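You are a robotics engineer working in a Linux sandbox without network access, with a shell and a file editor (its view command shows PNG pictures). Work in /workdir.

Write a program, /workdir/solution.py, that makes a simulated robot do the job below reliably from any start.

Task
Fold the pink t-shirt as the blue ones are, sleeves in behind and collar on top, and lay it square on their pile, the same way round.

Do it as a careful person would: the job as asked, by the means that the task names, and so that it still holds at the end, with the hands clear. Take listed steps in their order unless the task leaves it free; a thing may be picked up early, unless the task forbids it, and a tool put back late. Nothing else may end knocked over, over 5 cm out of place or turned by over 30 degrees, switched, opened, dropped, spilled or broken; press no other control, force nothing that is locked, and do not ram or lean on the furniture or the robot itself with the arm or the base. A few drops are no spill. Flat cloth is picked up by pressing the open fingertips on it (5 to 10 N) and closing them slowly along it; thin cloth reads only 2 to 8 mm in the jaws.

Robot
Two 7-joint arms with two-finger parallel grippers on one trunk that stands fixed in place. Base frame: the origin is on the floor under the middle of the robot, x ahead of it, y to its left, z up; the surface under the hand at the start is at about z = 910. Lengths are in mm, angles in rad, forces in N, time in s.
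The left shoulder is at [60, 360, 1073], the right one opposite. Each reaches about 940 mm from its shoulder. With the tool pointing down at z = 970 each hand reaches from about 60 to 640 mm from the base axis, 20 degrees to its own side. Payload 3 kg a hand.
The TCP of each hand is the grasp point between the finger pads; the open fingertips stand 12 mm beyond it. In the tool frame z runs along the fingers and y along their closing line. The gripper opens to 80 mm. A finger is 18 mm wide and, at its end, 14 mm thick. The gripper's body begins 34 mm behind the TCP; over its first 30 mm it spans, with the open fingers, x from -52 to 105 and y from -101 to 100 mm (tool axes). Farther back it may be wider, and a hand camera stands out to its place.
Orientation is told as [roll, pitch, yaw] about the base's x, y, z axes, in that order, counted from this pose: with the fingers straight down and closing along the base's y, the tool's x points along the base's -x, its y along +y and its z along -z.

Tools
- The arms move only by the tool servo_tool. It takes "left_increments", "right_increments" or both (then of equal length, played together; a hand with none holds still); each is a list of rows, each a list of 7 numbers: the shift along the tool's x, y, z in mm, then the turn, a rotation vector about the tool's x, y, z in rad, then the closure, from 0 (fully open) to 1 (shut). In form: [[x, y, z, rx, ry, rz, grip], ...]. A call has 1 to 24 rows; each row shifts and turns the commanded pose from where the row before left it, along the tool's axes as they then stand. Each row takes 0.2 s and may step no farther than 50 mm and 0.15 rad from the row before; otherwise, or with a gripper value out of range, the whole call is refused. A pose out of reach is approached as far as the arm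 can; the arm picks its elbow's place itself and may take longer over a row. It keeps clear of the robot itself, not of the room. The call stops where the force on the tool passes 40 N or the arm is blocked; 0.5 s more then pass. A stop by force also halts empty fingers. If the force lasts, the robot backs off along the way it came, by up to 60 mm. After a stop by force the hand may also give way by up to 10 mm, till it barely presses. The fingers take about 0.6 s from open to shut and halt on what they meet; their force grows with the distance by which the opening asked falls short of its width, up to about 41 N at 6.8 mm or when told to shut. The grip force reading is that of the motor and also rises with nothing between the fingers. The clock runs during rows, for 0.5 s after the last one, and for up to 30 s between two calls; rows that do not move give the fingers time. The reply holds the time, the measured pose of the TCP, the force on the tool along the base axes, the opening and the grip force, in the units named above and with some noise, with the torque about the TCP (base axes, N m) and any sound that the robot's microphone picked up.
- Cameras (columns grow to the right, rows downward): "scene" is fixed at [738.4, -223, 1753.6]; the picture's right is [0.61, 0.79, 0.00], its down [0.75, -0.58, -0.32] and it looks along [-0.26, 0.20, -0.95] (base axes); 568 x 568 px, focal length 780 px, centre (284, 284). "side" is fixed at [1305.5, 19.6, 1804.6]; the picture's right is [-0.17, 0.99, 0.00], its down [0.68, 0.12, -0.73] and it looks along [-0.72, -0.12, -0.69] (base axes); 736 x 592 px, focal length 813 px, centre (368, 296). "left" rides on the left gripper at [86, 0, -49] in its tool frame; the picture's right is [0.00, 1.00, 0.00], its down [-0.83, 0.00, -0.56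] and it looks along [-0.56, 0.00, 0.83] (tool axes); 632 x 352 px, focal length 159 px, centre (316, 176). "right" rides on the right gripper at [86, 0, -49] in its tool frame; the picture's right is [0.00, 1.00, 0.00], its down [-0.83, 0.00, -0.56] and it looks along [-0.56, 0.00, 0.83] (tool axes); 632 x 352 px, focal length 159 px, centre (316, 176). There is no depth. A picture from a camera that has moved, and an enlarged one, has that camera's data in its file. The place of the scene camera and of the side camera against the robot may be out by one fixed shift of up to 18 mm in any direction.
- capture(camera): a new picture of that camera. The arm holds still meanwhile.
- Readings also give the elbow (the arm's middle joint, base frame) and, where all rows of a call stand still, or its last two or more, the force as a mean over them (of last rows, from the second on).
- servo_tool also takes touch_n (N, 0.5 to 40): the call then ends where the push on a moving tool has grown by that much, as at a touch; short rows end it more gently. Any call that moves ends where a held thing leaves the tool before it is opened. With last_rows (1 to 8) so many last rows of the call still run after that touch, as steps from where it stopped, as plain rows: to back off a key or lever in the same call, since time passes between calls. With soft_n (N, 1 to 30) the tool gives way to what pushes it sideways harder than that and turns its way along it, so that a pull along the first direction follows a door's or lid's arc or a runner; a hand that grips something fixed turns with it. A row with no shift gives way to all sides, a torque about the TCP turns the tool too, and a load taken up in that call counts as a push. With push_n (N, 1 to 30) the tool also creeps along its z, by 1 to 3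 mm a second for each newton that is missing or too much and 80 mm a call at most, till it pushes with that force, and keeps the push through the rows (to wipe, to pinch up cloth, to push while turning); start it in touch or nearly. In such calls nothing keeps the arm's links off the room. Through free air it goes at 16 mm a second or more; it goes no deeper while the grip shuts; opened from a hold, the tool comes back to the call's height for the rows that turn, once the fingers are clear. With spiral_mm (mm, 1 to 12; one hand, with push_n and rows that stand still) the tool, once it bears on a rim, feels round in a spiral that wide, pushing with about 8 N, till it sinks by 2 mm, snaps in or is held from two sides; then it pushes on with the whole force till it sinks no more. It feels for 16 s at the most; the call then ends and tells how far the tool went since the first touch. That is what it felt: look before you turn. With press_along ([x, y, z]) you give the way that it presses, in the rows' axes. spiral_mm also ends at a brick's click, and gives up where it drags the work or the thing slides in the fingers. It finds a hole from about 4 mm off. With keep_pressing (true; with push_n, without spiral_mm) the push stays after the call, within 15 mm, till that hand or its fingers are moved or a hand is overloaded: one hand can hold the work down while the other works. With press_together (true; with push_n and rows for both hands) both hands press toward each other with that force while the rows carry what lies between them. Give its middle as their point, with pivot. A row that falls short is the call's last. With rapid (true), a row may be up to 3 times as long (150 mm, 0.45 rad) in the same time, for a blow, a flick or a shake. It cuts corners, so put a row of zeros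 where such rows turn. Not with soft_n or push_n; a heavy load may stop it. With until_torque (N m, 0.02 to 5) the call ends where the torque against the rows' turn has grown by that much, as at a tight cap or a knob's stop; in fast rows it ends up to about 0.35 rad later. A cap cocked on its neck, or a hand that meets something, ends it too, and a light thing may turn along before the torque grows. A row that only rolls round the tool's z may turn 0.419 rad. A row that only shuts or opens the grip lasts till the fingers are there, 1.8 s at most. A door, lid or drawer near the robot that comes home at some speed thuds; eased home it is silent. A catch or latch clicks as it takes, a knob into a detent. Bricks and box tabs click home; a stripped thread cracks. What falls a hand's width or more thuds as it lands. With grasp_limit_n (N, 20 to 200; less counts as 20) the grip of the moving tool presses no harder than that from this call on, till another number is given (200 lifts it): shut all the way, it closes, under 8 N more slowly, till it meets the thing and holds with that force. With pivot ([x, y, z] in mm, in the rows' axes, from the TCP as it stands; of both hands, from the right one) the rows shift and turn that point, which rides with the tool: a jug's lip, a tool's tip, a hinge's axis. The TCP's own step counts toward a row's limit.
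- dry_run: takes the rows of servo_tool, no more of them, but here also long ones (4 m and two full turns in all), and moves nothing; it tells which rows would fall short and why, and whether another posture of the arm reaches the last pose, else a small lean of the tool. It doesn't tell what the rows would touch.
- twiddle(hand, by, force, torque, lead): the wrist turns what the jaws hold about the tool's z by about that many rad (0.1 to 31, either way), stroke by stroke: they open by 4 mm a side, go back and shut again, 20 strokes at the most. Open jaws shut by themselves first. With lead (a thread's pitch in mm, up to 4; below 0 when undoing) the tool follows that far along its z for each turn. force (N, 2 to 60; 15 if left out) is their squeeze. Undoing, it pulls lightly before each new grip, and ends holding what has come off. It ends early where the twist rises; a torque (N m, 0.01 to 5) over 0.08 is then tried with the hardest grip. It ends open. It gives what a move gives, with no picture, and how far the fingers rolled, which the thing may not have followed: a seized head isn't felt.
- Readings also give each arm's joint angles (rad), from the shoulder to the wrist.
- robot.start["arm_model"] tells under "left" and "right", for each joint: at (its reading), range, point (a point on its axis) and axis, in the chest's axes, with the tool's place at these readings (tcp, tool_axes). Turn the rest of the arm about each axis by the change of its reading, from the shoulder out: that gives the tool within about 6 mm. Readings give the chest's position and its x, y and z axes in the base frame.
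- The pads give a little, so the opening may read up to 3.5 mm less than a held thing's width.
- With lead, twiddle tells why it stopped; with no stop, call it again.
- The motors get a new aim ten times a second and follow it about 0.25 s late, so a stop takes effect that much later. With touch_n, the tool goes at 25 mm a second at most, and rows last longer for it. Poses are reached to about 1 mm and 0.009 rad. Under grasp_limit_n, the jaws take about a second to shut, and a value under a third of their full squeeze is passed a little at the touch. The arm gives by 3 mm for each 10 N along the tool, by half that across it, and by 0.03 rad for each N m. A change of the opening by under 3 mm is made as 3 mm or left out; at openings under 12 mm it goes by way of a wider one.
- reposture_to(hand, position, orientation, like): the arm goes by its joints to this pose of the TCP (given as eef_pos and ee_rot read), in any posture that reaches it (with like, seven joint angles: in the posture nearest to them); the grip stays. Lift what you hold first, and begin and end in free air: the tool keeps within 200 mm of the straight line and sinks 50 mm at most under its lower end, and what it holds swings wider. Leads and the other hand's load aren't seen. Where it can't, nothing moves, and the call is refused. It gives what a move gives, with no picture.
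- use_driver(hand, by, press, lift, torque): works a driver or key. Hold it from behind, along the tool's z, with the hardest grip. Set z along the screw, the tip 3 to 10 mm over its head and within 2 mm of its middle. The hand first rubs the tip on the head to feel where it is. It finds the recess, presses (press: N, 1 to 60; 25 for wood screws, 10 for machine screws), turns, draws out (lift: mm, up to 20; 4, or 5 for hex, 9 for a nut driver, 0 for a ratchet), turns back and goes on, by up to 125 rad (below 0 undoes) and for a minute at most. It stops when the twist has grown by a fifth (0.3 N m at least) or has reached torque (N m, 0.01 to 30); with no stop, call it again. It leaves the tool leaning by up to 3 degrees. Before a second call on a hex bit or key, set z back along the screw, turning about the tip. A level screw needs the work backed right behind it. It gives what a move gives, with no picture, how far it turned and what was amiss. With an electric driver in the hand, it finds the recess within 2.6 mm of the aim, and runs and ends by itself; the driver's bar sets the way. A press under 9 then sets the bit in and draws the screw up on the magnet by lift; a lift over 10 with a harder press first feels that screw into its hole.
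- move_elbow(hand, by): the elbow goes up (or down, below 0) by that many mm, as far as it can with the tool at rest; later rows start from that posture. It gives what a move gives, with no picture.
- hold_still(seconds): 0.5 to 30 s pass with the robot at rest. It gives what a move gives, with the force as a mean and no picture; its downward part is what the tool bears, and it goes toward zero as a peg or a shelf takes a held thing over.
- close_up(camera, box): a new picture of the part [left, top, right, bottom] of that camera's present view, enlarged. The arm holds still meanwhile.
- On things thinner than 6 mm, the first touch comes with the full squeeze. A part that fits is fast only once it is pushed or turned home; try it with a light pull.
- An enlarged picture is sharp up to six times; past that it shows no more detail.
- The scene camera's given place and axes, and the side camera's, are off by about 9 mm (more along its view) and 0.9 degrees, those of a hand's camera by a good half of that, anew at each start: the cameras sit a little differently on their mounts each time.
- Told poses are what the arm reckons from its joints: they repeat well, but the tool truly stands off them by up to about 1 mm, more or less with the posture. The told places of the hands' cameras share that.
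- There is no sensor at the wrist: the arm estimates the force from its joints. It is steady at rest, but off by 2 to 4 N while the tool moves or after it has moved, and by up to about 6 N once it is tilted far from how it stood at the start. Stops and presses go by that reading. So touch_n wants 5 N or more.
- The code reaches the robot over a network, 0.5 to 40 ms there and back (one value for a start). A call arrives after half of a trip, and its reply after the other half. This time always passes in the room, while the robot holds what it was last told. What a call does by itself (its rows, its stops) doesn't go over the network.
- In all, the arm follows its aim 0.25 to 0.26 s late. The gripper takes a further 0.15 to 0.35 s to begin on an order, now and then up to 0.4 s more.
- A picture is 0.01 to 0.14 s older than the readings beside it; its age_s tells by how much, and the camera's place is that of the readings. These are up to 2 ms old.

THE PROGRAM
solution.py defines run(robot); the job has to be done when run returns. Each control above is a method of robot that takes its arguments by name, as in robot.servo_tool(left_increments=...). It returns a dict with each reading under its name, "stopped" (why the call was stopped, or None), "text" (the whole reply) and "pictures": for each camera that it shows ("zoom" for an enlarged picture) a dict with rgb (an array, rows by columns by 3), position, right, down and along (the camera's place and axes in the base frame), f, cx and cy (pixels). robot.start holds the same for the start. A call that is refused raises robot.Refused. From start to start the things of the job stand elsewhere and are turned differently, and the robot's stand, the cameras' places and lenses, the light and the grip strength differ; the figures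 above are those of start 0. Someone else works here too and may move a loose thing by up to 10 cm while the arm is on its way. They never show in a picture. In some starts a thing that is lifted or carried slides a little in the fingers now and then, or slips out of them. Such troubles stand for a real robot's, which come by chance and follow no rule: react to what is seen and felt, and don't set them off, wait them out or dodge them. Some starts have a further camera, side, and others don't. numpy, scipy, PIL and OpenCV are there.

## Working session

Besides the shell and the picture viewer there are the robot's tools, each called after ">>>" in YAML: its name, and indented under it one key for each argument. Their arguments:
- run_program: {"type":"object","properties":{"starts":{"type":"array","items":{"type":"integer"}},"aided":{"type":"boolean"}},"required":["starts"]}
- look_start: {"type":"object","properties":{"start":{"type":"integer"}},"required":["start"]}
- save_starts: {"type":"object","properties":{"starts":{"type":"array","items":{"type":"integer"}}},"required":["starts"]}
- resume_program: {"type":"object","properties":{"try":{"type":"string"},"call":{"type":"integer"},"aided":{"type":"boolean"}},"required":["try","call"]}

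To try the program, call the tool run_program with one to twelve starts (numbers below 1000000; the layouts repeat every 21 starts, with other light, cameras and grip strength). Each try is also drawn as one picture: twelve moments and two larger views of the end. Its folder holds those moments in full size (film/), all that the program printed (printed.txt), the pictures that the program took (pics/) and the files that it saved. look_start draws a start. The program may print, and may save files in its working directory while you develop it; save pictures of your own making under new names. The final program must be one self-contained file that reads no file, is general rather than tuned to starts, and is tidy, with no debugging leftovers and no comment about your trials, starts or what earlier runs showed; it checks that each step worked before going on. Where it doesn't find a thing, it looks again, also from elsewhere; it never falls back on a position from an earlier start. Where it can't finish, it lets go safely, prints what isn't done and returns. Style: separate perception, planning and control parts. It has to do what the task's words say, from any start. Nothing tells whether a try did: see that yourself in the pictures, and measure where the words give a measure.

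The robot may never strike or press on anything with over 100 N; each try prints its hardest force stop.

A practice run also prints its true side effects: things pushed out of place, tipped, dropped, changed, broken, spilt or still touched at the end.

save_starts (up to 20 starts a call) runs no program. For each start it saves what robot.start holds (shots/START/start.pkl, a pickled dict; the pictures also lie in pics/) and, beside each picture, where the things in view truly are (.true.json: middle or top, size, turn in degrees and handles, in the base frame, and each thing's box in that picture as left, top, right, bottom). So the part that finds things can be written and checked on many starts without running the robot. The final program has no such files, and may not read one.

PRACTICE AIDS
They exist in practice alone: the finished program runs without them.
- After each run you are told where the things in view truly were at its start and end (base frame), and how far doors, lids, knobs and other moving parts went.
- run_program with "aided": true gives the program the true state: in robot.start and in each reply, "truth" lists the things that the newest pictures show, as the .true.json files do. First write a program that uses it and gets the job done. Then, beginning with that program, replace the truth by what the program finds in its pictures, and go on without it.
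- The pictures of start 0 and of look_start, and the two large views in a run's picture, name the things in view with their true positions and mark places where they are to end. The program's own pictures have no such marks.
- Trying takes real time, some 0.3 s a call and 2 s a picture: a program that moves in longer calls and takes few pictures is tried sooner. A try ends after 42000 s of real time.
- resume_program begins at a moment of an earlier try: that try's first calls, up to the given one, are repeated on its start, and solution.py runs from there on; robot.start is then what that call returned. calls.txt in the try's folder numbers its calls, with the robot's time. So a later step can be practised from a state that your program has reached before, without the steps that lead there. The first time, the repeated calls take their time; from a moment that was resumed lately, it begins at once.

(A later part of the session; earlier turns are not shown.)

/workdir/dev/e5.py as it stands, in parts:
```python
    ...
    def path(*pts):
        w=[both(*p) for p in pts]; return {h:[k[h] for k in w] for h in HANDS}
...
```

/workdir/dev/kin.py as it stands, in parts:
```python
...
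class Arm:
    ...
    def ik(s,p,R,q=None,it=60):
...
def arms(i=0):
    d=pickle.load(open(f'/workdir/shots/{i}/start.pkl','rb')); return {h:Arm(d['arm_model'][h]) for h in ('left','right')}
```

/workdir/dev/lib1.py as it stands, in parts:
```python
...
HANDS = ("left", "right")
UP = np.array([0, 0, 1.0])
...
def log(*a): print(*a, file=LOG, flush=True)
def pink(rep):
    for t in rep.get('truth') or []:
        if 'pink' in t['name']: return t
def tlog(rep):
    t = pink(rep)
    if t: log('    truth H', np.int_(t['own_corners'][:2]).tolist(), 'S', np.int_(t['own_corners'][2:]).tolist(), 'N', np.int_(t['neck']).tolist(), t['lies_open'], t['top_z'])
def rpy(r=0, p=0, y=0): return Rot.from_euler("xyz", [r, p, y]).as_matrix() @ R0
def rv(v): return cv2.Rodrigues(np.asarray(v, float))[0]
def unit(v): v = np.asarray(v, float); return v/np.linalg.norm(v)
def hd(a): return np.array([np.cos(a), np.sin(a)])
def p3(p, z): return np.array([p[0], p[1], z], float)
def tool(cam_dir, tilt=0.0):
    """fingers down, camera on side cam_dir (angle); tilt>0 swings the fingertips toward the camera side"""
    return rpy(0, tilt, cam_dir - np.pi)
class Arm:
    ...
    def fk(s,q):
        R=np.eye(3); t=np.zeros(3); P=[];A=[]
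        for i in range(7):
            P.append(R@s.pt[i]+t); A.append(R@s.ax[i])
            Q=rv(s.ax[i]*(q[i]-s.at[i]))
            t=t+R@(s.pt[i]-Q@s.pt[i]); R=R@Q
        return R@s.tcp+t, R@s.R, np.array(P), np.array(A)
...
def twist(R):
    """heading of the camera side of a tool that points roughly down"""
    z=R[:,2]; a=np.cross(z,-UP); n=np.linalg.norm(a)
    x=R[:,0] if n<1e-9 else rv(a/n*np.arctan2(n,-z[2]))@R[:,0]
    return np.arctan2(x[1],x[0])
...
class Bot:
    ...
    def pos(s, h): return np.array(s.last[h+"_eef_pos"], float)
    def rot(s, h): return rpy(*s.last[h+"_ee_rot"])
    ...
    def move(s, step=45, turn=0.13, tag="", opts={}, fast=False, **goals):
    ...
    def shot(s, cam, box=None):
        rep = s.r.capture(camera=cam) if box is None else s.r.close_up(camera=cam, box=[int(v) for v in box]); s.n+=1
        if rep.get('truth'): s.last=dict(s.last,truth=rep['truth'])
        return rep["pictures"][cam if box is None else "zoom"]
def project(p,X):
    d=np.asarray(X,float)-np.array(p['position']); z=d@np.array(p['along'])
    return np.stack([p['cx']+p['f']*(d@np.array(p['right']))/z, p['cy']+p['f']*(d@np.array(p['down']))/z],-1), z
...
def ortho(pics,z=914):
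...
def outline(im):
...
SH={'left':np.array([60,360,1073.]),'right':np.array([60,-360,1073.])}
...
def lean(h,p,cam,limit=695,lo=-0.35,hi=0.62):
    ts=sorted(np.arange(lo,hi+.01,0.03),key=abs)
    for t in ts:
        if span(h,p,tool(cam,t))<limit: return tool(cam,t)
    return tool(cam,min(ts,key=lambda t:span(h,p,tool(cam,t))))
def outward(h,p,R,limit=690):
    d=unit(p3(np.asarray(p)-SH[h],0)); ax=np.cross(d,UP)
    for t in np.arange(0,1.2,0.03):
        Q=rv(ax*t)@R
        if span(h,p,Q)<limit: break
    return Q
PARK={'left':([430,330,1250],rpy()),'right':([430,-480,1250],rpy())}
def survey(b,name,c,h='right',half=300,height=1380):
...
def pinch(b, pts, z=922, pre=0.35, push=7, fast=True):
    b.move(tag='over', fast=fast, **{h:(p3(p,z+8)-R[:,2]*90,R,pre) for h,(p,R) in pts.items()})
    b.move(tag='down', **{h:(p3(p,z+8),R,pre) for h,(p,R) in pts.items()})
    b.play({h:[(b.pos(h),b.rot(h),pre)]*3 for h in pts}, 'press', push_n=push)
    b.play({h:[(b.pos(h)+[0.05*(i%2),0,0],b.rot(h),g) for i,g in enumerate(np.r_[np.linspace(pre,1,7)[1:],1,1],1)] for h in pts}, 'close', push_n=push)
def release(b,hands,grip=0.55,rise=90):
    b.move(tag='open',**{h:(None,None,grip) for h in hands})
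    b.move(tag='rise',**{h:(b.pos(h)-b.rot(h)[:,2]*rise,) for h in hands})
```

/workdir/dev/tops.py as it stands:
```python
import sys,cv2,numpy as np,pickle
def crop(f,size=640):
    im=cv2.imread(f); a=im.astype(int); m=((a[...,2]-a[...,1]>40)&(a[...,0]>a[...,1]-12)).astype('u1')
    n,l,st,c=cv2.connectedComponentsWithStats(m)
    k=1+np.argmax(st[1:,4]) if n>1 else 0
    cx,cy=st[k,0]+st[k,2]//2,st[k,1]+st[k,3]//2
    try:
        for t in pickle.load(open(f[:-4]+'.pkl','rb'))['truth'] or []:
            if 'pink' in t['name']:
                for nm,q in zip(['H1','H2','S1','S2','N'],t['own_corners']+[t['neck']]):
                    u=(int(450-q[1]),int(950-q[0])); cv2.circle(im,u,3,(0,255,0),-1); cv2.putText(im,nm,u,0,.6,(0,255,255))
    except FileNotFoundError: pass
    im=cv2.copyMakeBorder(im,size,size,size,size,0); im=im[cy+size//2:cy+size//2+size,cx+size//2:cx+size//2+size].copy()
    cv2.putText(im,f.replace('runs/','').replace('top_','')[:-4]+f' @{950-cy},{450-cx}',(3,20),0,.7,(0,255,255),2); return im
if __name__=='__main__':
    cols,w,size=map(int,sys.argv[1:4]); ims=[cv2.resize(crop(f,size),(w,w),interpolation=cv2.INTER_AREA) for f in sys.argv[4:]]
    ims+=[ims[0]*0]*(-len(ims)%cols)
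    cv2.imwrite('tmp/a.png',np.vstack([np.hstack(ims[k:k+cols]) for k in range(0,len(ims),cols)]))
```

```bash
cd /workdir; cut -c1-200 runs/009_start0/out.txt
```

```text
400 -250 out 113  stopped in row 14 (left hand): the arm was blocked (arm near the other arm); the commanded pose is now the measured one | 86   | 80   |
400 -250 L-in 155  stopped in row 13 (left hand): the force on the tool passed its limit at 56 N (the readings are from after the stop) (hand on the other arm); the commanded pose is now the measured 
400 -250 in 209  stopped in row 10 (left hand): the force on the tool passed its limit at 54 N (the readings are from after the stop) (hand on the other arm); the commanded pose is now the measured on
600 -250 out 102 l:Sr:M  | 87   | 79   |
600 -250 L-in 154 l:w 12 (row 12: joint 7 at its end (1 is at the shou stopped in row 13 (left hand): the force on the tool passed its limit at 42 N (the readings are from after the stop) (hand on the
600 -250 in 211 l:M  | 180  stopped in row 12 (left hand): the force on the tool passed its limit at 54 N (the readings are from after the stop) (hand on the other arm); the commanded pose is now the 
400 -60 out 101 r:M  | 87   | 80   |
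400 -60 L-in 154  stopped in row 13 (left hand): the force on the tool passed its limit at 58 N (the readings are from after the stop) (hand on the other arm); the commanded pose is now the measured o
400 -60 in 216  stopped in row 9 (left hand): the arm was blocked (hand on the other arm); the commanded pose is now the measured one | 183  stopped in row 11 (left hand): the force on the tool passed
600 -60 out 108  stopped in row 13 (left hand): the arm was blocked (arm near the other arm); the commanded pose is now the measured one | 87   | 79   |
600 -60 L-in 180 l:M  | 127  stopped in row 14 (left hand): the force on the tool passed its limit at 50 N (the readings are from after the stop) (hand on the other arm); the commanded pose is now the
600 -60 in 206 l:M stopped in row 11 (left hand): the force on the tool passed its limit at 48 N (the readings are from after the stop) (hand on the other arm); the commanded pose is now the measured 
570 300 out 140 r:S  | 87   | 81   |
570 300 L-in 154 r:S stopped in row 12 (right hand): the force on the tool passed its limit at 40 N (the readings are from after the stop) (hand on the other arm); the commanded pose is now the measur
570 300 in 202 r:ow 9 (row 9: joint 7 at its end (1 is at the shoul  | 184 r:ow 12 (row 12: joint 7 at its end (1 is at the sho stopped in row 12 (left hand): the force on the tool passed its limit at
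650 200 out 144 l:M  | 87   | 80   |
650 200 L-in 157 l:M  | 126  stopped in row 13 (left hand): the force on the tool passed its limit at 52 N (the readings are from after the stop) (hand on the other arm); the commanded pose is now the
650 200 in 211  stopped in row 10 (left hand): the arm was blocked (hand on the other arm); the commanded pose is now the measured one | 180  stopped in row 12 (left hand): the force on the tool passe
600 100 out 104 l:M  | 87   | 78   |
600 100 L-in 163 l:M  | 125  stopped in row 14 (left hand): the force on the tool passed its limit at 52 N (the readings are from after the stop) (hand on the other arm); the commanded pose is now the
600 100 in 207 r:M stopped in row 11 (left hand): the force on the tool passed its limit at 45 N (the readings are from after the stop) (hand on the other arm); the commanded pose is now the measured 
```

```bash
cd /workdir
cat > dev/e7.py <<'E'
def things(b,name): return [t for t in b.r.start['truth'] if name in t['name']]
def collar(b,C):
    N=np.array(pink(b.last)['neck'][:2]); i=np.argmin(np.linalg.norm(C-N,axis=1)); n=len(C)
    best=None
    for j in range(i-15,i+16):
        a,c=C[(j+58)%n],C[(j-58)%n]; u=unit(a-c); d=(C[np.arange(j-58,j+59)%n]-a)@[u[1],-u[0]]
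        if best is None or d.sum()<best[0]: best=(d.sum(),j,u)
    _,i,u=best
    return i,u,np.array([u[1],-u[0]])
def drag(b,h,g,R,path,R2=None):
    pinch(b,{h:(g,R)})
    b.move(tag='drag',**{h:[(p3(path[0],950),)]+[(p3(q,950),R2) for q in path[1:]]+[(p3(path[-1],930),)]})
    release(b,[h])
def pair(c,z,phi,d):
    out={}
    for h,s in(('left',1),('right',-1)):
        p=p3(c+s*d*hd(phi+np.pi/2),z); out[h]=(p,outward(h,p,tool(phi+s*np.pi/2,-0.15)))
    return out
def seq(*w): return {h:[k[h] for k in w] for h in HANDS}
def flatten(b,V):
    pk=pink(b.r.start); pile=things(b,'blue')[0]['centre']
    c=np.array(pk['centre'][:2]); S1,S2=np.array(pk['own_corners'][2:])[:,:2]
    u=unit(S1-c); a=np.arctan2(u[1],u[0]); g=S1-u*12
    b.move(left=PARK['left'],fast=True)
    end=S2+hd(-np.pi/2-np.clip((S2[0]-480)/350,0,0.45))*420
    drag(b,'right',g,tool(a-np.pi/2),[g+u*20,end],tool(np.pi))
    C=outline(survey(b,'1',(S2+end)/2,half=240))
    for k in range(2):
        i,u,v=collar(b,C); a=np.arctan2(u[1],u[0]); n=len(C)
        L=C[(i+V['s'])%n]; far=np.linalg.norm(L-SH['left'][:2])
        if far<800: break
        g=C[(i+170)%n]; t=unit(C[(i+180)%n]-C[(i+160)%n]); g=g+np.array([-t[1],t[0]])*12
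        d=unit(SH['left'][:2]-g+[250,0]); cam=np.arctan2(t[1],t[0])+np.pi
        drag(b,'right',g,lean('right',p3(g,925),cam),[g+d*20,g+d*(far-740)*1.15])
        C=outline(survey(b,'1b',C.mean(0)+d*(far-740),half=260))
    i,u,v=collar(b,C); a=np.arctan2(u[1],u[0]); n=len(C)
    inset=V['bite']/2-6; pre=1-(V['bite']+12)/80
    L=C[(i+V['s'])%n]-v*inset; Rr=C[(i-V['s'])%n]-v*inset
    log('shoulders',L,Rr,a)
    b.move(fast=True,tag='clear',right=(p3(Rr-u*120,1200),tool(a+np.pi)))
    pinch(b,{'left':(L,lean('left',p3(L,925),a,hi=-0.15)),'right':(Rr,lean('right',p3(Rr,925),a+np.pi,hi=-0.15))},pre=pre)
    phi=0.4; home=np.array([pile[0]-65,pile[1]-410]); e=hd(phi)
    d=np.linalg.norm(b.pos('left')-b.pos('right'))/2
    P=lambda s,z:pair(home+e*s,z,phi,d)
    b.move(tag='lift',**{h:[(b.pos(h)-p3(v,0)*30+[0,0,80],),P(100,1400)[h]] for h in HANDS})
    b.shot('side'); b.shot('left',(216,130,416,300))
    if V['lay']==0:
        b.move(tag='fling',step=110,turn=0.4,opts={'rapid':True},**seq(P(360,1340),P(320,1190),P(220,1050)))
    if V['lay']==1:
        b.move(tag='fling',step=140,turn=0.4,opts={'rapid':True},**seq(P(360,1400),P(340,1270),P(270,1150),P(190,1050)))
    if V['lay']==2:
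        b.move(tag='lay',**seq(P(420,1350),P(400,1300),P(220,1110)))
    b.move(tag='lay',**seq(P(70,965),P(0,932)))
    release(b,HANDS)
    return outline(survey(b,'2',home+e*200)),home,phi
VAR={571:dict(s=68,lay=0,bite=30),667:dict(s=80,lay=1,bite=20),662:dict(s=95,lay=2,bite=30),610:dict(s=110,lay=1,bite=20),
     603:dict(s=68,lay=1,bite=20),566:dict(s=80,lay=0,bite=30),677:dict(s=95,lay=1,bite=30),678:dict(s=110,lay=0,bite=30),
     701:dict(s=95,lay=0,bite=20),570:dict(s=80,lay=2,bite=40)}
def run(robot):
    b = Bot(robot); k=int(pink(robot.start)['centre'][0]); V=VAR[k]; log(V)
    flatten(b,V)
E
cat dev/lib1.py dev/e7.py > solution.py
```

```text
(no output)
```

>>> run_program:
  starts: [10,11,16,17,1,9,5,14,0,4]
  aided: true

```text
start 10: the program ran to its end; ended at 47 s after 36 calls; force stops 0; side effects: none; picture: runs/010_start10/film.png
truly, at the start (base frame, mm): pink t-shirt middle [571.0, 45.0, 944.0], its own corners (two of the hem, then the upper outer ends) [[508.0, 38.0, 912.0], [563.0, 50.0, 911.0], [618.0, -44.0, 911.0], [519.0, 111.0, 911.0]], the middle of its top edge [662.0, 40.0, 911.0], 20% lying open; folded blue t-shirt middle [457.0, 302.0, 941.0], turned -93.0 degrees; folded blue t-shirt middle [467.0, 302.0, 920.0], turned -95.0 degrees
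truly, at the end (base frame, mm): pink t-shirt middle [533.0, -46.0, 921.0], its own corners (two of the hem, then the upper outer ends) [[537.0, 50.0, 911.0], [680.0, -30.0, 912.0], [592.0, -215.0, 920.0], [511.0, 2.0, 932.0]], the middle of its top edge [399.0, -110.0, 925.0], 49% lying open; folded blue t-shirt middle [457.0, 302.0, 941.0], turned -93.0 degrees; folded blue t-shirt middle [467.0, 302.0, 920.0], turned -95.0 degrees

start 11: the program ran to its end; ended at 62 s after 49 calls; force stops 0; side effects: none; picture: runs/010_start11/film.png
truly, at the start (base frame, mm): pink t-shirt middle [667.0, 33.0, 944.0], its own corners (two of the hem, then the upper outer ends) [[607.0, 56.0, 912.0], [662.0, 41.0, 911.0], [667.0, -68.0, 911.0], [650.0, 116.0, 911.0]], the middle of its top edge [745.0, -13.0, 911.0], 20% lying open; folded blue t-shirt middle [407.0, 303.0, 941.0], turned -89.0 degrees; folded blue t-shirt middle [417.0, 307.0, 920.0], turned -91.0 degrees
truly, at the end (base frame, mm): pink t-shirt middle [604.0, -67.0, 928.0], its own corners (two of the hem, then the upper outer ends) [[568.0, 51.0, 912.0], [601.0, -28.0, 911.0], [610.0, -280.0, 913.0], [685.0, 55.0, 911.0]], the middle of its top edge [657.0, -145.0, 919.0], 37% lying open; folded blue t-shirt middle [407.0, 303.0, 941.0], turned -89.0 degrees; folded blue t-shirt middle [417.0, 307.0, 920.0], turned -91.0 degrees

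start 16: the program ran to its end; ended at 64 s after 51 calls; force stops 0; side effects: none; picture: runs/010_start16/film.png
truly, at the start (base frame, mm): pink t-shirt middle [662.0, 26.0, 944.0], its own corners (two of the hem, then the upper outer ends) [[600.0, 14.0, 912.0], [654.0, 30.0, 911.0], [716.0, -60.0, 911.0], [605.0, 87.0, 911.0]], the middle of its top edge [753.0, 27.0, 911.0], 20% lying open; folded blue t-shirt middle [464.0, 305.0, 941.0], turned -91.0 degrees; folded blue t-shirt middle [474.0, 308.0, 920.0], turned -93.0 degrees
truly, at the end (base frame, mm): pink t-shirt middle [526.0, -30.0, 918.0], its own corners (two of the hem, then the upper outer ends) [[675.0, 157.0, 912.0], [734.0, 14.0, 915.0], [544.0, -195.0, 911.0], [466.0, 43.0, 935.0]], the middle of its top edge [418.0, -93.0, 920.0], 68% lying open; folded blue t-shirt middle [464.0, 305.0, 941.0], turned -91.0 degrees; folded blue t-shirt middle [474.0, 308.0, 920.0], turned -93.0 degrees

start 17: the program ran to its end; ended at 55 s after 51 calls; force stops 0; side effects: none; picture: runs/010_start17/film.png
truly, at the start (base frame, mm): pink t-shirt middle [610.0, -28.0, 944.0], its own corners (two of the hem, then the upper outer ends) [[550.0, -50.0, 912.0], [601.0, -25.0, 911.0], [676.0, -104.0, 911.0], [543.0, 23.0, 911.0]], the middle of its top edge [699.0, -12.0, 911.0], 20% lying open; folded blue t-shirt middle [458.0, 255.0, 941.0], turned -92.0 degrees; folded blue t-shirt middle [468.0, 256.0, 920.0], turned -95.0 degrees
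truly, at the end (base frame, mm): pink t-shirt middle [615.0, -154.0, 924.0], its own corners (two of the hem, then the upper outer ends) [[645.0, -34.0, 912.0], [778.0, -106.0, 920.0], [570.0, -295.0, 921.0], [721.0, -135.0, 961.0]], the middle of its top edge [494.0, -227.0, 923.0], 35% lying open; folded blue t-shirt middle [458.0, 255.0, 941.0], turned -92.0 degrees; folded blue t-shirt middle [468.0, 256.0, 920.0], turned -95.0 degrees

start 1: the program ran to its end; ended at 65 s after 51 calls; force stops 0; side effects: none; picture: runs/010_start1/film.png
truly, at the start (base frame, mm): pink t-shirt middle [603.0, -62.0, 944.0], its own corners (two of the hem, then the upper outer ends) [[543.0, -40.0, 912.0], [598.0, -54.0, 911.0], [605.0, -163.0, 911.0], [585.0, 20.0, 911.0]], the middle of its top edge [682.0, -107.0, 911.0], 20% lying open; folded blue t-shirt middle [429.0, 201.0, 941.0], turned -96.0 degrees; folded blue t-shirt middle [439.0, 198.0, 920.0], turned -99.0 degrees
truly, at the end (base frame, mm): pink t-shirt middle [587.0, -109.0, 921.0], its own corners (two of the hem, then the upper outer ends) [[605.0, 7.0, 912.0], [758.0, -169.0, 915.0], [597.0, -276.0, 917.0], [539.0, -17.0, 938.0]], the middle of its top edge [418.0, -178.0, 913.0], 58% lying open; folded blue t-shirt middle [429.0, 201.0, 941.0], turned -96.0 degrees; folded blue t-shirt middle [439.0, 198.0, 920.0], turned -99.0 degrees

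start 9: the program ran to its end; ended at 61 s after 51 calls; force stops 0; side effects: none; picture: runs/010_start9/film.png
truly, at the start (base frame, mm): pink t-shirt middle [566.0, -47.0, 944.0], its own corners (two of the hem, then the upper outer ends) [[505.0, -26.0, 912.0], [560.0, -39.0, 911.0], [570.0, -148.0, 911.0], [546.0, 35.0, 911.0]], the middle of its top edge [645.0, -90.0, 911.0], 20% lying open; folded blue t-shirt middle [426.0, 185.0, 941.0], turned -82.0 degrees; folded blue t-shirt middle [438.0, 196.0, 920.0], turned -84.0 degrees
truly, at the end (base frame, mm): pink t-shirt middle [496.0, -161.0, 920.0], its own corners (two of the hem, then the upper outer ends) [[545.0, -47.0, 917.0], [610.0, -247.0, 912.0], [450.0, -245.0, 911.0], [453.0, -95.0, 940.0]], the middle of its top edge [333.0, -232.0, 914.0], 56% lying open; folded blue t-shirt middle [426.0, 185.0, 941.0], turned -82.0 degrees; folded blue t-shirt middle [438.0, 196.0, 920.0], turned -84.0 degrees

start 5: the program ran to its end; ended at 68 s after 51 calls; force stops 0; side effects: none; picture: runs/010_start5/film.png
truly, at the start (base frame, mm): pink t-shirt middle [677.0, -55.0, 944.0], its own corners (two of the hem, then the upper outer ends) [[613.0, -61.0, 912.0], [668.0, -50.0, 911.0], [722.0, -145.0, 911.0], [625.0, 12.0, 911.0]], the middle of its top edge [767.0, -61.0, 911.0], 21% lying open; folded blue t-shirt middle [435.0, 192.0, 941.0], turned -87.0 degrees; folded blue t-shirt middle [446.0, 198.0, 920.0], turned -89.0 degrees
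truly, at the end (base frame, mm): pink t-shirt middle [523.0, -154.0, 916.0], its own corners (two of the hem, then the upper outer ends) [[675.0, 54.0, 913.0], [761.0, -214.0, 912.0], [546.0, -331.0, 921.0], [464.0, -115.0, 924.0]], the middle of its top edge [351.0, -219.0, 914.0], 80% lying open; folded blue t-shirt middle [435.0, 192.0, 941.0], turned -87.0 degrees; folded blue t-shirt middle [446.0, 198.0, 920.0], turned -89.0 degrees

start 14: the program ran to its end; ended at 61 s after 51 calls; force stops 0; side effects: none; picture: runs/010_start14/film.png
truly, at the start (base frame, mm): pink t-shirt middle [678.0, -72.0, 944.0], its own corners (two of the hem, then the upper outer ends) [[614.0, -74.0, 912.0], [670.0, -66.0, 911.0], [717.0, -165.0, 911.0], [630.0, -2.0, 911.0]], the middle of its top edge [768.0, -84.0, 911.0], 20% lying open; folded blue t-shirt middle [418.0, 215.0, 941.0], turned -89.0 degrees; folded blue t-shirt middle [428.0, 219.0, 920.0], turned -91.0 degrees
truly, at the end (base frame, mm): pink t-shirt middle [468.0, -114.0, 918.0], its own corners (two of the hem, then the upper outer ends) [[607.0, 82.0, 912.0], [598.0, -171.0, 917.0], [514.0, -296.0, 917.0], [401.0, -44.0, 928.0]], the middle of its top edge [372.0, -182.0, 929.0], 67% lying open; folded blue t-shirt middle [418.0, 215.0, 941.0], turned -89.0 degrees; folded blue t-shirt middle [428.0, 219.0, 920.0], turned -91.0 degrees

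start 0: the program ran to its end; ended at 64 s after 49 calls; force stops 0; side effects: none; picture: runs/010_start0/film.png
truly, at the start (base frame, mm): pink t-shirt middle [701.0, -168.0, 944.0], its own corners (two of the hem, then the upper outer ends) [[637.0, -171.0, 912.0], [693.0, -163.0, 911.0], [741.0, -261.0, 911.0], [653.0, -99.0, 911.0]], the middle of its top edge [791.0, -180.0, 911.0], 20% lying open; folded blue t-shirt middle [497.0, 97.0, 941.0], turned -83.0 degrees; folded blue t-shirt middle [509.0, 106.0, 920.0], turned -86.0 degrees
truly, at the end (base frame, mm): pink t-shirt middle [570.0, -176.0, 932.0], its own corners (two of the hem, then the upper outer ends) [[661.0, -160.0, 911.0], [543.0, -163.0, 912.0], [686.0, -117.0, 912.0], [453.0, -173.0, 920.0]], the middle of its top edge [456.0, -196.0, 943.0], 29% lying open; folded blue t-shirt middle [497.0, 97.0, 941.0], turned -83.0 degrees; folded blue t-shirt middle [509.0, 106.0, 920.0], turned -86.0 degrees

start 4: the program ran to its end; ended at 58 s after 51 calls; force stops 0; side effects: none; picture: runs/010_start4/film.png
truly, at the start (base frame, mm): pink t-shirt middle [570.0, -149.0, 944.0], its own corners (two of the hem, then the upper outer ends) [[507.0, -141.0, 912.0], [563.0, -142.0, 911.0], [594.0, -247.0, 911.0], [534.0, -73.0, 911.0]], the middle of its top edge [657.0, -176.0, 911.0], 20% lying open; folded blue t-shirt middle [501.0, 103.0, 941.0], turned -87.0 degrees; folded blue t-shirt middle [512.0, 108.0, 920.0], turned -90.0 degrees
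truly, at the end (base frame, mm): pink t-shirt middle [601.0, -231.0, 919.0], its own corners (two of the hem, then the upper outer ends) [[780.0, -91.0, 916.0], [824.0, -215.0, 926.0], [535.0, -318.0, 917.0], [503.0, -81.0, 912.0]], the middle of its top edge [424.0, -306.0, 912.0], 64% lying open; folded blue t-shirt middle [501.0, 103.0, 941.0], turned -87.0 degrees; folded blue t-shirt middle [512.0, 108.0, 920.0], turned -90.0 degrees
```

```bash
cd /workdir; python3 dev/tops.py 5 380 600 runs/010_start{10,11,16,17,1,9,5,14,0,4}/top_2.png $(ls runs/010_start*/top_1b.png | head -5); for s in 10 11 16 17 1 9 5 14 0 4; do echo $s $(head -1 runs/010_start$s/log.txt) $(grep '\[lift' runs/010_start$s/log.txt | grep -o 'w=[0-9.]*') $(grep -c text runs/010_start$s/log.txt) $(grep -o 'wall=[0-9]*' runs/010_start$s/log.txt | tail -1); done; grep -h text runs/010*/log.txt | cut -c1-220 | head
```

```text
10 {'s': 68, 'lay': 0, 'bite': 30} w=4.5 w=3.8 1 wall=802
11 {'s': 80, 'lay': 1, 'bite': 20} w=2.4 w=3.0 7 wall=913
16 {'s': 95, 'lay': 2, 'bite': 30} w=3.1 w=3.1 1 wall=975
17 {'s': 110, 'lay': 1, 'bite': 20} w=0.0 w=2.4 0 wall=836
1 {'s': 68, 'lay': 1, 'bite': 20} w=1.6 w=1.8 1 wall=1007
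9 {'s': 80, 'lay': 0, 'bite': 30} w=2.6 w=2.6 0 wall=892
5 {'s': 95, 'lay': 1, 'bite': 30} w=2.3 w=2.9 0 wall=1029
14 {'s': 110, 'lay': 0, 'bite': 30} w=3.6 w=2.9 0 wall=923
0 {'s': 95, 'lay': 0, 'bite': 20} w=2.1 w=0.0 1 wall=887
4 {'s': 80, 'lay': 2, 'bite': 40} w=3.1 w=3.4 1 wall=910
    text ['right hand out of reach, approached as far as the arm can: row 7 (row 7: the arm is stretched; short by 11.0 mm and 0.052 rad)']
    text ['left hand out of reach, approached as far as the arm can: row 4 (row 4: the arm would meet the other arm; short by 14.0 mm and 0.0 rad)']
    text ['right hand out of reach, approached as far as the arm can: row 7 (row 7: the arm is stretched; short by 13.0 mm and 0.07 rad)']
    text ['right hand out of reach, approached as far as the arm can: row 5 (row 5: the arm is stretched; short by 17.0 mm and 0.07 rad)']
    text ['left hand out of reach, approached as far as the arm can: row 8 (row 8: the arm is stretched; short by 10.0 mm and 0.035 rad)']
    text ['left hand out of reach, approached as far as the arm can: row 1 (row 1: joint 4 at its end (1 is at the shoulder); short by 22.0 mm and 0.0 rad)']
    text ['left hand out of reach, approached as far as the arm can: row 1 (row 1: joint 4 at its end (1 is at the shoulder); short by 120.0 mm and 0.279 rad)', 'right hand out of reach, approached as far as the arm can:
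    text ['left hand out of reach, approached as far as the arm can: row 1 (row 1: joint 4 at its end (1 is at the shoulder); short by 37.0 mm and 0.122 rad)']
    text ['left hand out of reach, approached as far as the arm can: row 2 (row 2: the arm is stretched; short by 23.0 mm and 0.0 rad)']
    text ['right hand out of reach, approached as far as the arm can: row 8 (row 8: the arm is stretched; short by 5.0 mm and 0.035 rad)']
```

View /workdir/tmp/a.png

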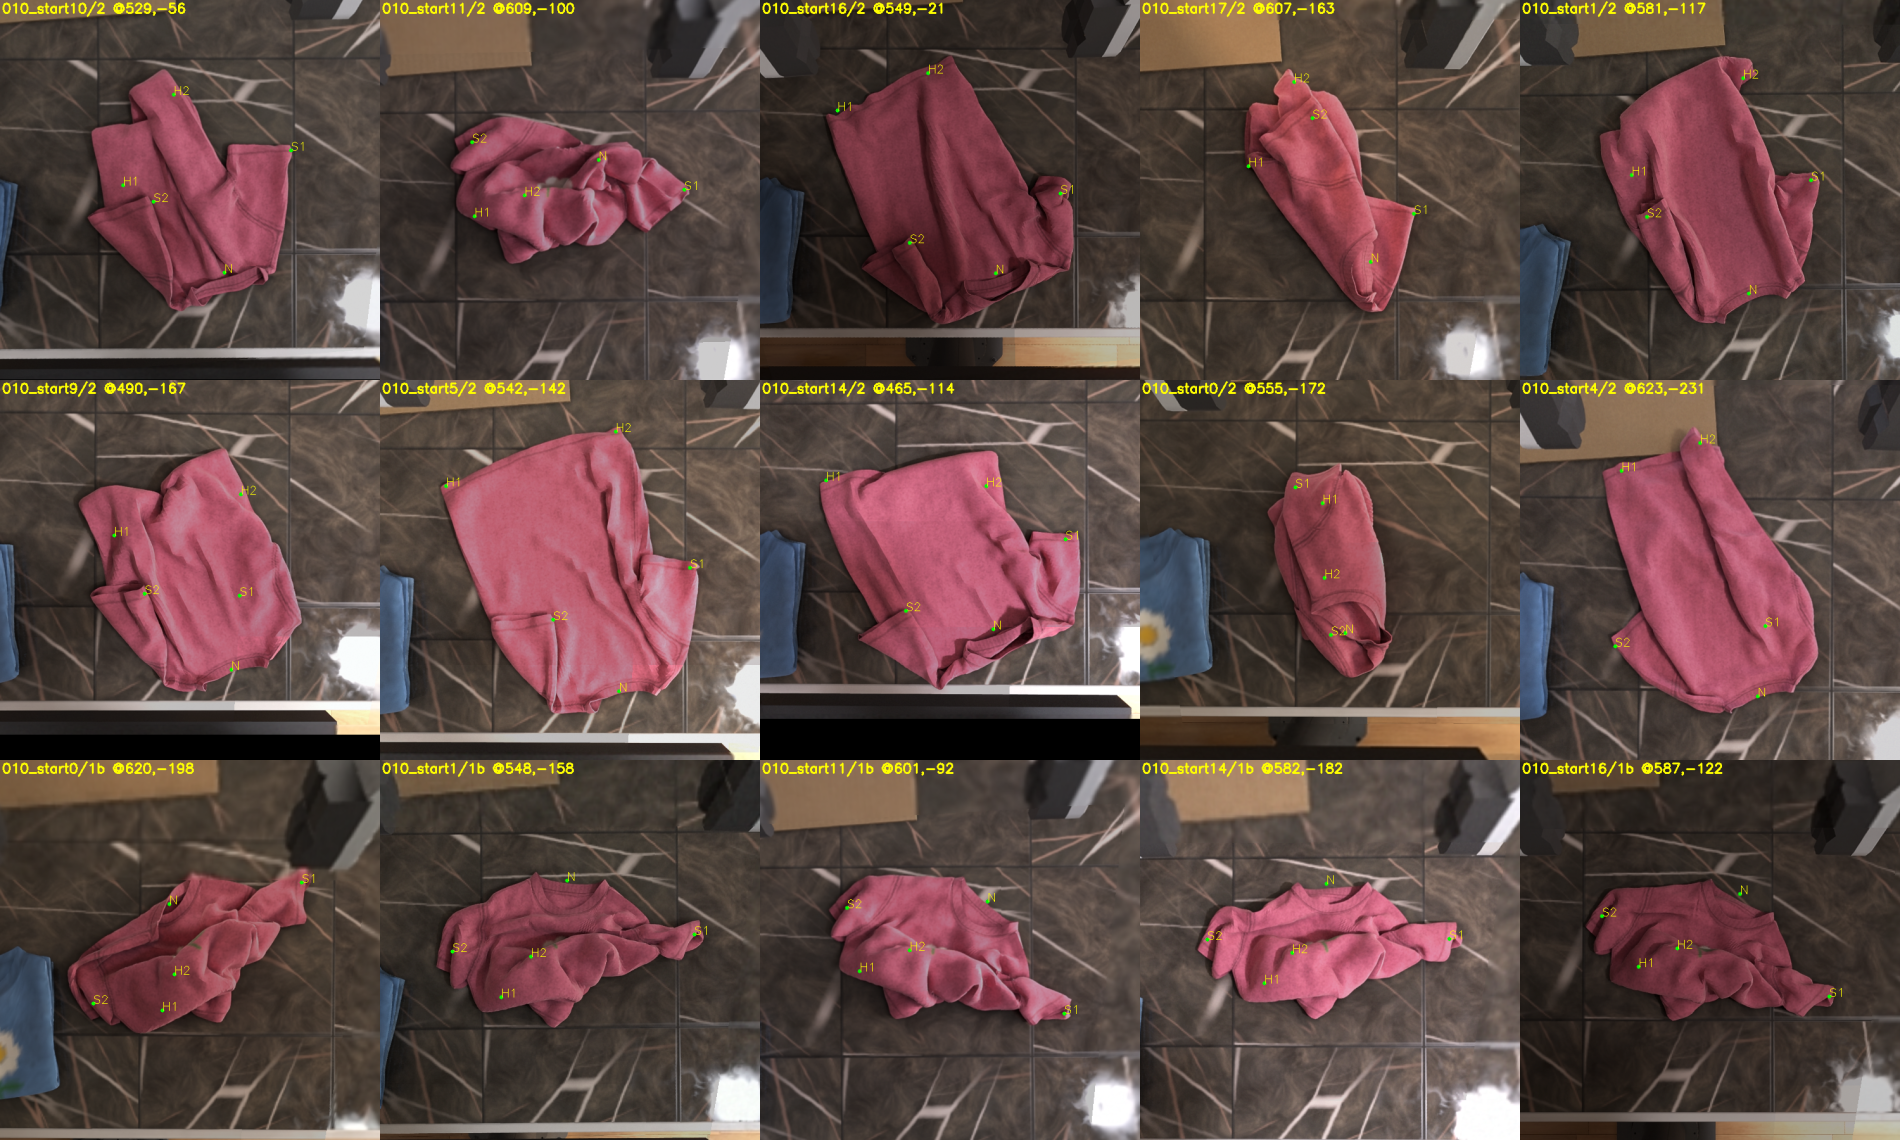

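```bash
cd /workdir
cat > dev/lib2.py <<'E'
def posture(h,p,R):
    """wrist distance, joint 7 angle, heading of u"""
    z=R[:,2]; S=SH[h]; F=np.asarray(p,float)-207*z; a=F-S
    for _ in range(4):
        u=unit(a-(a@z)*z); W=F-88*u-S; d=np.linalg.norm(W)
        inner=np.arccos(np.clip((392.8**2+d*d-326.6**2)/(2*392.8*d),-1,1))
        el=np.arcsin(W[2]/d)-inner+0.212
        a=p3(unit(W[:2])*np.cos(el),np.sin(el))
    psi=np.arctan2(np.cross(u,-R[:,0])@-z,u@-R[:,0])*(1 if h=='left' else -1)
    return d,(psi+0.785+np.pi)%(2*np.pi)-np.pi-0.785
def reachable(h,p,R,limit=698):
    d,q7=posture(h,p,R); return d<limit and -3.5<q7<1.9
def outward(h,p,R,limit=685):
    d=unit(p3(np.asarray(p)-SH[h],0)); ax=np.cross(d,UP)
    for t in np.arange(0,1.2,0.03):
        Q=rv(ax*t)@R
        if posture(h,p,Q)[0]<limit: break
    return Q
def grasp(h,p,closing,turns=(0,),cams=None,tilt0=0.0):
    """best tool orientation at p; closing: angle of the closing line"""
    best=None
    for k,dt in enumerate(turns):
        for side in (1,-1):
            cam=closing+dt+side*np.pi/2
            if cams is not None and np.cos(cam-cams)<-0.2: continue
            for t in np.arange(-0.33,0.61,0.03):
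                R=tool(cam,t); c=abs(t-tilt0)+0.4*abs(dt)-0.1*np.cos(cam)
                if (best is None or c<best[0]) and reachable(h,p3(p,922),R) and reachable(h,p3(p,930)-R[:,2]*90,R): best=(c,R)
    return None if best is None else best[1]
PARK={'left':([430,330,1250],tool(np.pi/2)),'right':([430,-520,1250],tool(-np.pi/2))}
def survey(b,name,c,h='right',half=300,height=1380):
    o='left' if h=='right' else 'right'
    R=tool(0,0.4); cam=p3([c[0]+20,c[1]],height)
    while posture(h,cam-R@[86,0,-49],R)[0]>690: cam[:2]+=unit(SH[h][:2]-cam[:2])*10
    b.move(tag='survey',fast=True,**{h:(cam-R@[86,0,-49],R,0),o:PARK[o]})
    pics=[b.shot(h)]
    uv,_=project(pics[0],[[c[0]+i*half,c[1]+j*half,912] for i in(-1,1) for j in(-1,1)])
    lo=np.maximum(uv.min(0),0); hi=np.minimum(uv.max(0),[632,300]); w,hh=158,88
    for u in np.linspace(lo[0],hi[0]-w,int(np.ceil((hi[0]-lo[0])/(w-4)))):
        for v in np.linspace(lo[1],hi[1]-hh,int(np.ceil((hi[1]-lo[1])/(hh-4)))):
            pics.append(b.shot(h,(u,v,int(u)+w,int(v)+hh)))
    im=ortho(pics); cv2.imwrite(f'top_{name}.png',im[...,::-1]); log('survey',name,b.n); tlog(b.last)
    pickle.dump(dict(cam=pics[0]['position'],truth=b.last.get('truth')),open(f'top_{name}.pkl','wb'))
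    return im
def things(b,name): return [t for t in b.r.start['truth'] if name in t['name']]
def collar(b,C):
    N=np.array(pink(b.last)['neck'][:2]); i=np.argmin(np.linalg.norm(C-N,axis=1)); n=len(C)
    best=None
    for j in range(i-15,i+16):
        a,c=C[(j+58)%n],C[(j-58)%n]; u=unit(a-c); d=(C[np.arange(j-58,j+59)%n]-a)@[u[1],-u[0]]
        if best is None or d.sum()<best[0]: best=(d.sum(),j,u)
    _,i,u=best
    return i,u,np.array([u[1],-u[0]])
def drag(b,h,g,R,path,R2=None):
    pinch(b,{h:(g,R)})
    b.move(tag='drag',**{h:[(p3(path[0],950),)]+[(p3(q,950),R2) for q in path[1:]]+[(p3(path[-1],930),)]})
    release(b,[h])
def seq(*w): return {h:[k[h] for k in w] for h in HANDS}
def ang(v): return np.arctan2(v[1],v[0])
def holder(b):
    """poses of both hands for the held line centred at c, facing phi"""
    l,r=b.pos('left'),b.pos('right'); d=np.linalg.norm(l-r)/2; phi0=ang(l-r)-np.pi/2
    cams={h:twist(b.rot(h))-phi0 for h in HANDS}
    def pair(c,z,phi,extra=0):
        out={}
        for h,s in(('left',1),('right',-1)):
            p=p3(c+s*(d+extra)*hd(phi+np.pi/2),z); out[h]=(p,outward(h,p,tool(phi+cams[h])))
        return out
    return pair
def stage1(b,s=150,phi=0.4):
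    pk=pink(b.r.start); pile=things(b,'blue')[0]['centre']
    c=np.array(pk['centre'][:2]); S1,S2=np.array(pk['own_corners'][2:])[:,:2]
    u=unit(S1-c); a=np.arctan2(u[1],u[0]); g=S1-u*12
    b.move(left=PARK['left'],fast=True)
    end=S2+hd(-np.pi/2-np.clip((S2[0]-480)/350,0,0.3))*410
    drag(b,'right',g,tool(a-np.pi/2),[g+u*20,end],tool(np.pi))
    C=outline(survey(b,'1',(S2+end)/2,half=240))
    for k in range(3):
        i,u,v=collar(b,C); a=ang(u); n=len(C)
        L=C[(i+s)%n]-v*12; Rr=C[(i-s)%n]-v*12
        RL=grasp('left',L,ang(v),(0,.3,-.3),cams=a,tilt0=-0.1); RR=grasp('right',Rr,ang(v),(0,.3,-.3),cams=a+np.pi,tilt0=-0.1)
        if RL is not None and RR is not None: break
        far=np.linalg.norm(L-SH['left'][:2])
        g=C[(i+200)%n]; t=unit(C[(i+210)%n]-C[(i+190)%n]); g=g+np.array([-t[1],t[0]])*12
        d=unit(SH['left'][:2]-g+[300,0])
        drag(b,'right',g,grasp('right',g,ang(t)+np.pi/2,(0,.3,-.3)),[g+d*20,g+d*max(40,far-750)*1.15])
        C=outline(survey(b,'1b',C.mean(0)+d*(far-740),half=260))
    b.move(fast=True,tag='clear',right=(p3(Rr-u*60,1150),RR))
    pinch(b,{'left':(L,RL),'right':(Rr,RR)},pre=0.4)
    home=np.array([pile[0]-50,pile[1]-400]); e=hd(phi); pair=holder(b)
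    P=lambda s,z:pair(home+e*s,z,phi)
    b.move(tag='lift',**{h:[(b.pos(h)-p3(v,0)*30+[0,0,80],),P(100,1370)[h]] for h in HANDS})
    b.move(tag='fling',step=140,turn=0.4,opts={'rapid':True},**seq(P(340,1370),P(320,1240),P(250,1120),P(170,1030)))
    b.move(tag='lay',**seq(P(60,960),P(0,932)))
    release(b,HANDS)
    return outline(survey(b,'2',home+e*200)),home,phi
E
cat > dev/e8.py <<'E'
def stage2(b,C,home,phi,V):
    pk=pink(b.last); H=sorted([np.array(p[:2]) for p in pk['own_corners'][:2]],key=lambda p:-p[1])
    u=unit(H[0]-H[1]); v=np.array([u[1],-u[0]]); pts={}
    for h,s,p in(('left',1,H[0]),('right',-1,H[1])):
        if V['dir']==0: g=p-s*u*14-v*12; cl=ang(v)
        if V['dir']==1: g=p-s*u*12-v*14; cl=ang(u)
        if V['dir']==2: g=p-s*u*14-v*14; cl=ang(v+s*u)
        pts[h]=(g,grasp(h,g,cl,(0,.2,-.2,.4,-.4),cams=ang(v+s*u*(1 if V['dir']==0 else 0))))
    b.move(fast=True,tag='clear',right=(p3(pts['right'][0]-u*60,1150),pts['right'][1]))
    pinch(b,pts,pre=0.4)
    e=hd(phi); pair=holder(b); P=lambda s,z:pair(home+e*s,z,phi)
    b.move(tag='lift',**{h:[(b.pos(h)-p3(v,0)*30+[0,0,80],),P(280,1400)[h]] for h in HANDS})
    b.shot('side')
    if V['lay']==0:
        b.move(tag='fling',step=140,turn=0.4,opts={'rapid':True},**seq(P(30,1400),P(50,1270),P(120,1150),P(200,1050)))
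    if V['lay']==1:
        b.move(tag='back',**seq(P(-40,1370)))
        b.move(tag='lay',**seq(P(0,1320),P(220,1100)))
    b.move(tag='lay',**seq(P(350,965),P(410,932)))
    release(b,HANDS)
    return outline(survey(b,'3',home+e*200))
VAR={571:dict(dir=0,lay=0),667:dict(dir=1,lay=0),662:dict(dir=2,lay=0),610:dict(dir=0,lay=1),
     603:dict(dir=1,lay=1),566:dict(dir=2,lay=1),701:dict(dir=1,lay=0),570:dict(dir=2,lay=0)}
def run(robot):
    b = Bot(robot); k=int(pink(robot.start)['centre'][0]); V=VAR[k]; log(V)
    C,home,phi=stage1(b)
    stage2(b,C,home,phi,V)
E
cat dev/lib1.py dev/lib2.py dev/e8.py > solution.py; python3 - <<'E'
import os,sys; sys.path.insert(0,'/workdir/dev'); os.chdir('/workdir/tmp')
import kin; A=kin.arms()
exec(open('../solution.py').read())
for h,p,R in [('left',[570,82,1270],rpy()),('right',[574,-307,1269],rpy()),('left',[700,-100,922],tool(1.57,-0.3)),('right',[600,-100,1300],tool(0.3,0.4)),('left',[700,-100,922],tool(-0.3,0.4))]:
    q=A[h].at.copy(); d,q7=posture(h,p,R); q[6]=q7; q,e=A[h].ik(np.array(p,float),R,q); x,Q,P,_=A[h].fk(q); print(round(d),round(q7,2),'ik',round(np.linalg.norm(P[4]-P[0])),np.round(q,2),round(e,1))
t=time.time(); print(grasp('left',np.array([720,-170]),0,(0,.3,-.3),cams=1.57),time.time()-t)
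E
```

```text
637 0.5 ik 637 [ 0.42  0.1   0.08  1.44 -0.01  1.61  0.5 ] 0.0
588 0.1 ik 588 [ 0.07 -0.12  0.03  1.7   0.    1.56  0.1 ] 0.0
668 -1.05 ik 668 [ 0.47  0.85  0.16  1.23  0.17  0.91 -1.1 ] 0.2
583 -2.98 ik 583 [ 0.23 -0.1   0.22  1.73 -0.04  1.12 -2.98] 0.1
630 -2.73 ik 632 [ 0.58  0.75  0.06  1.47 -0.31  0.56 -2.59] 0.0
None 0.009992599487304688
```

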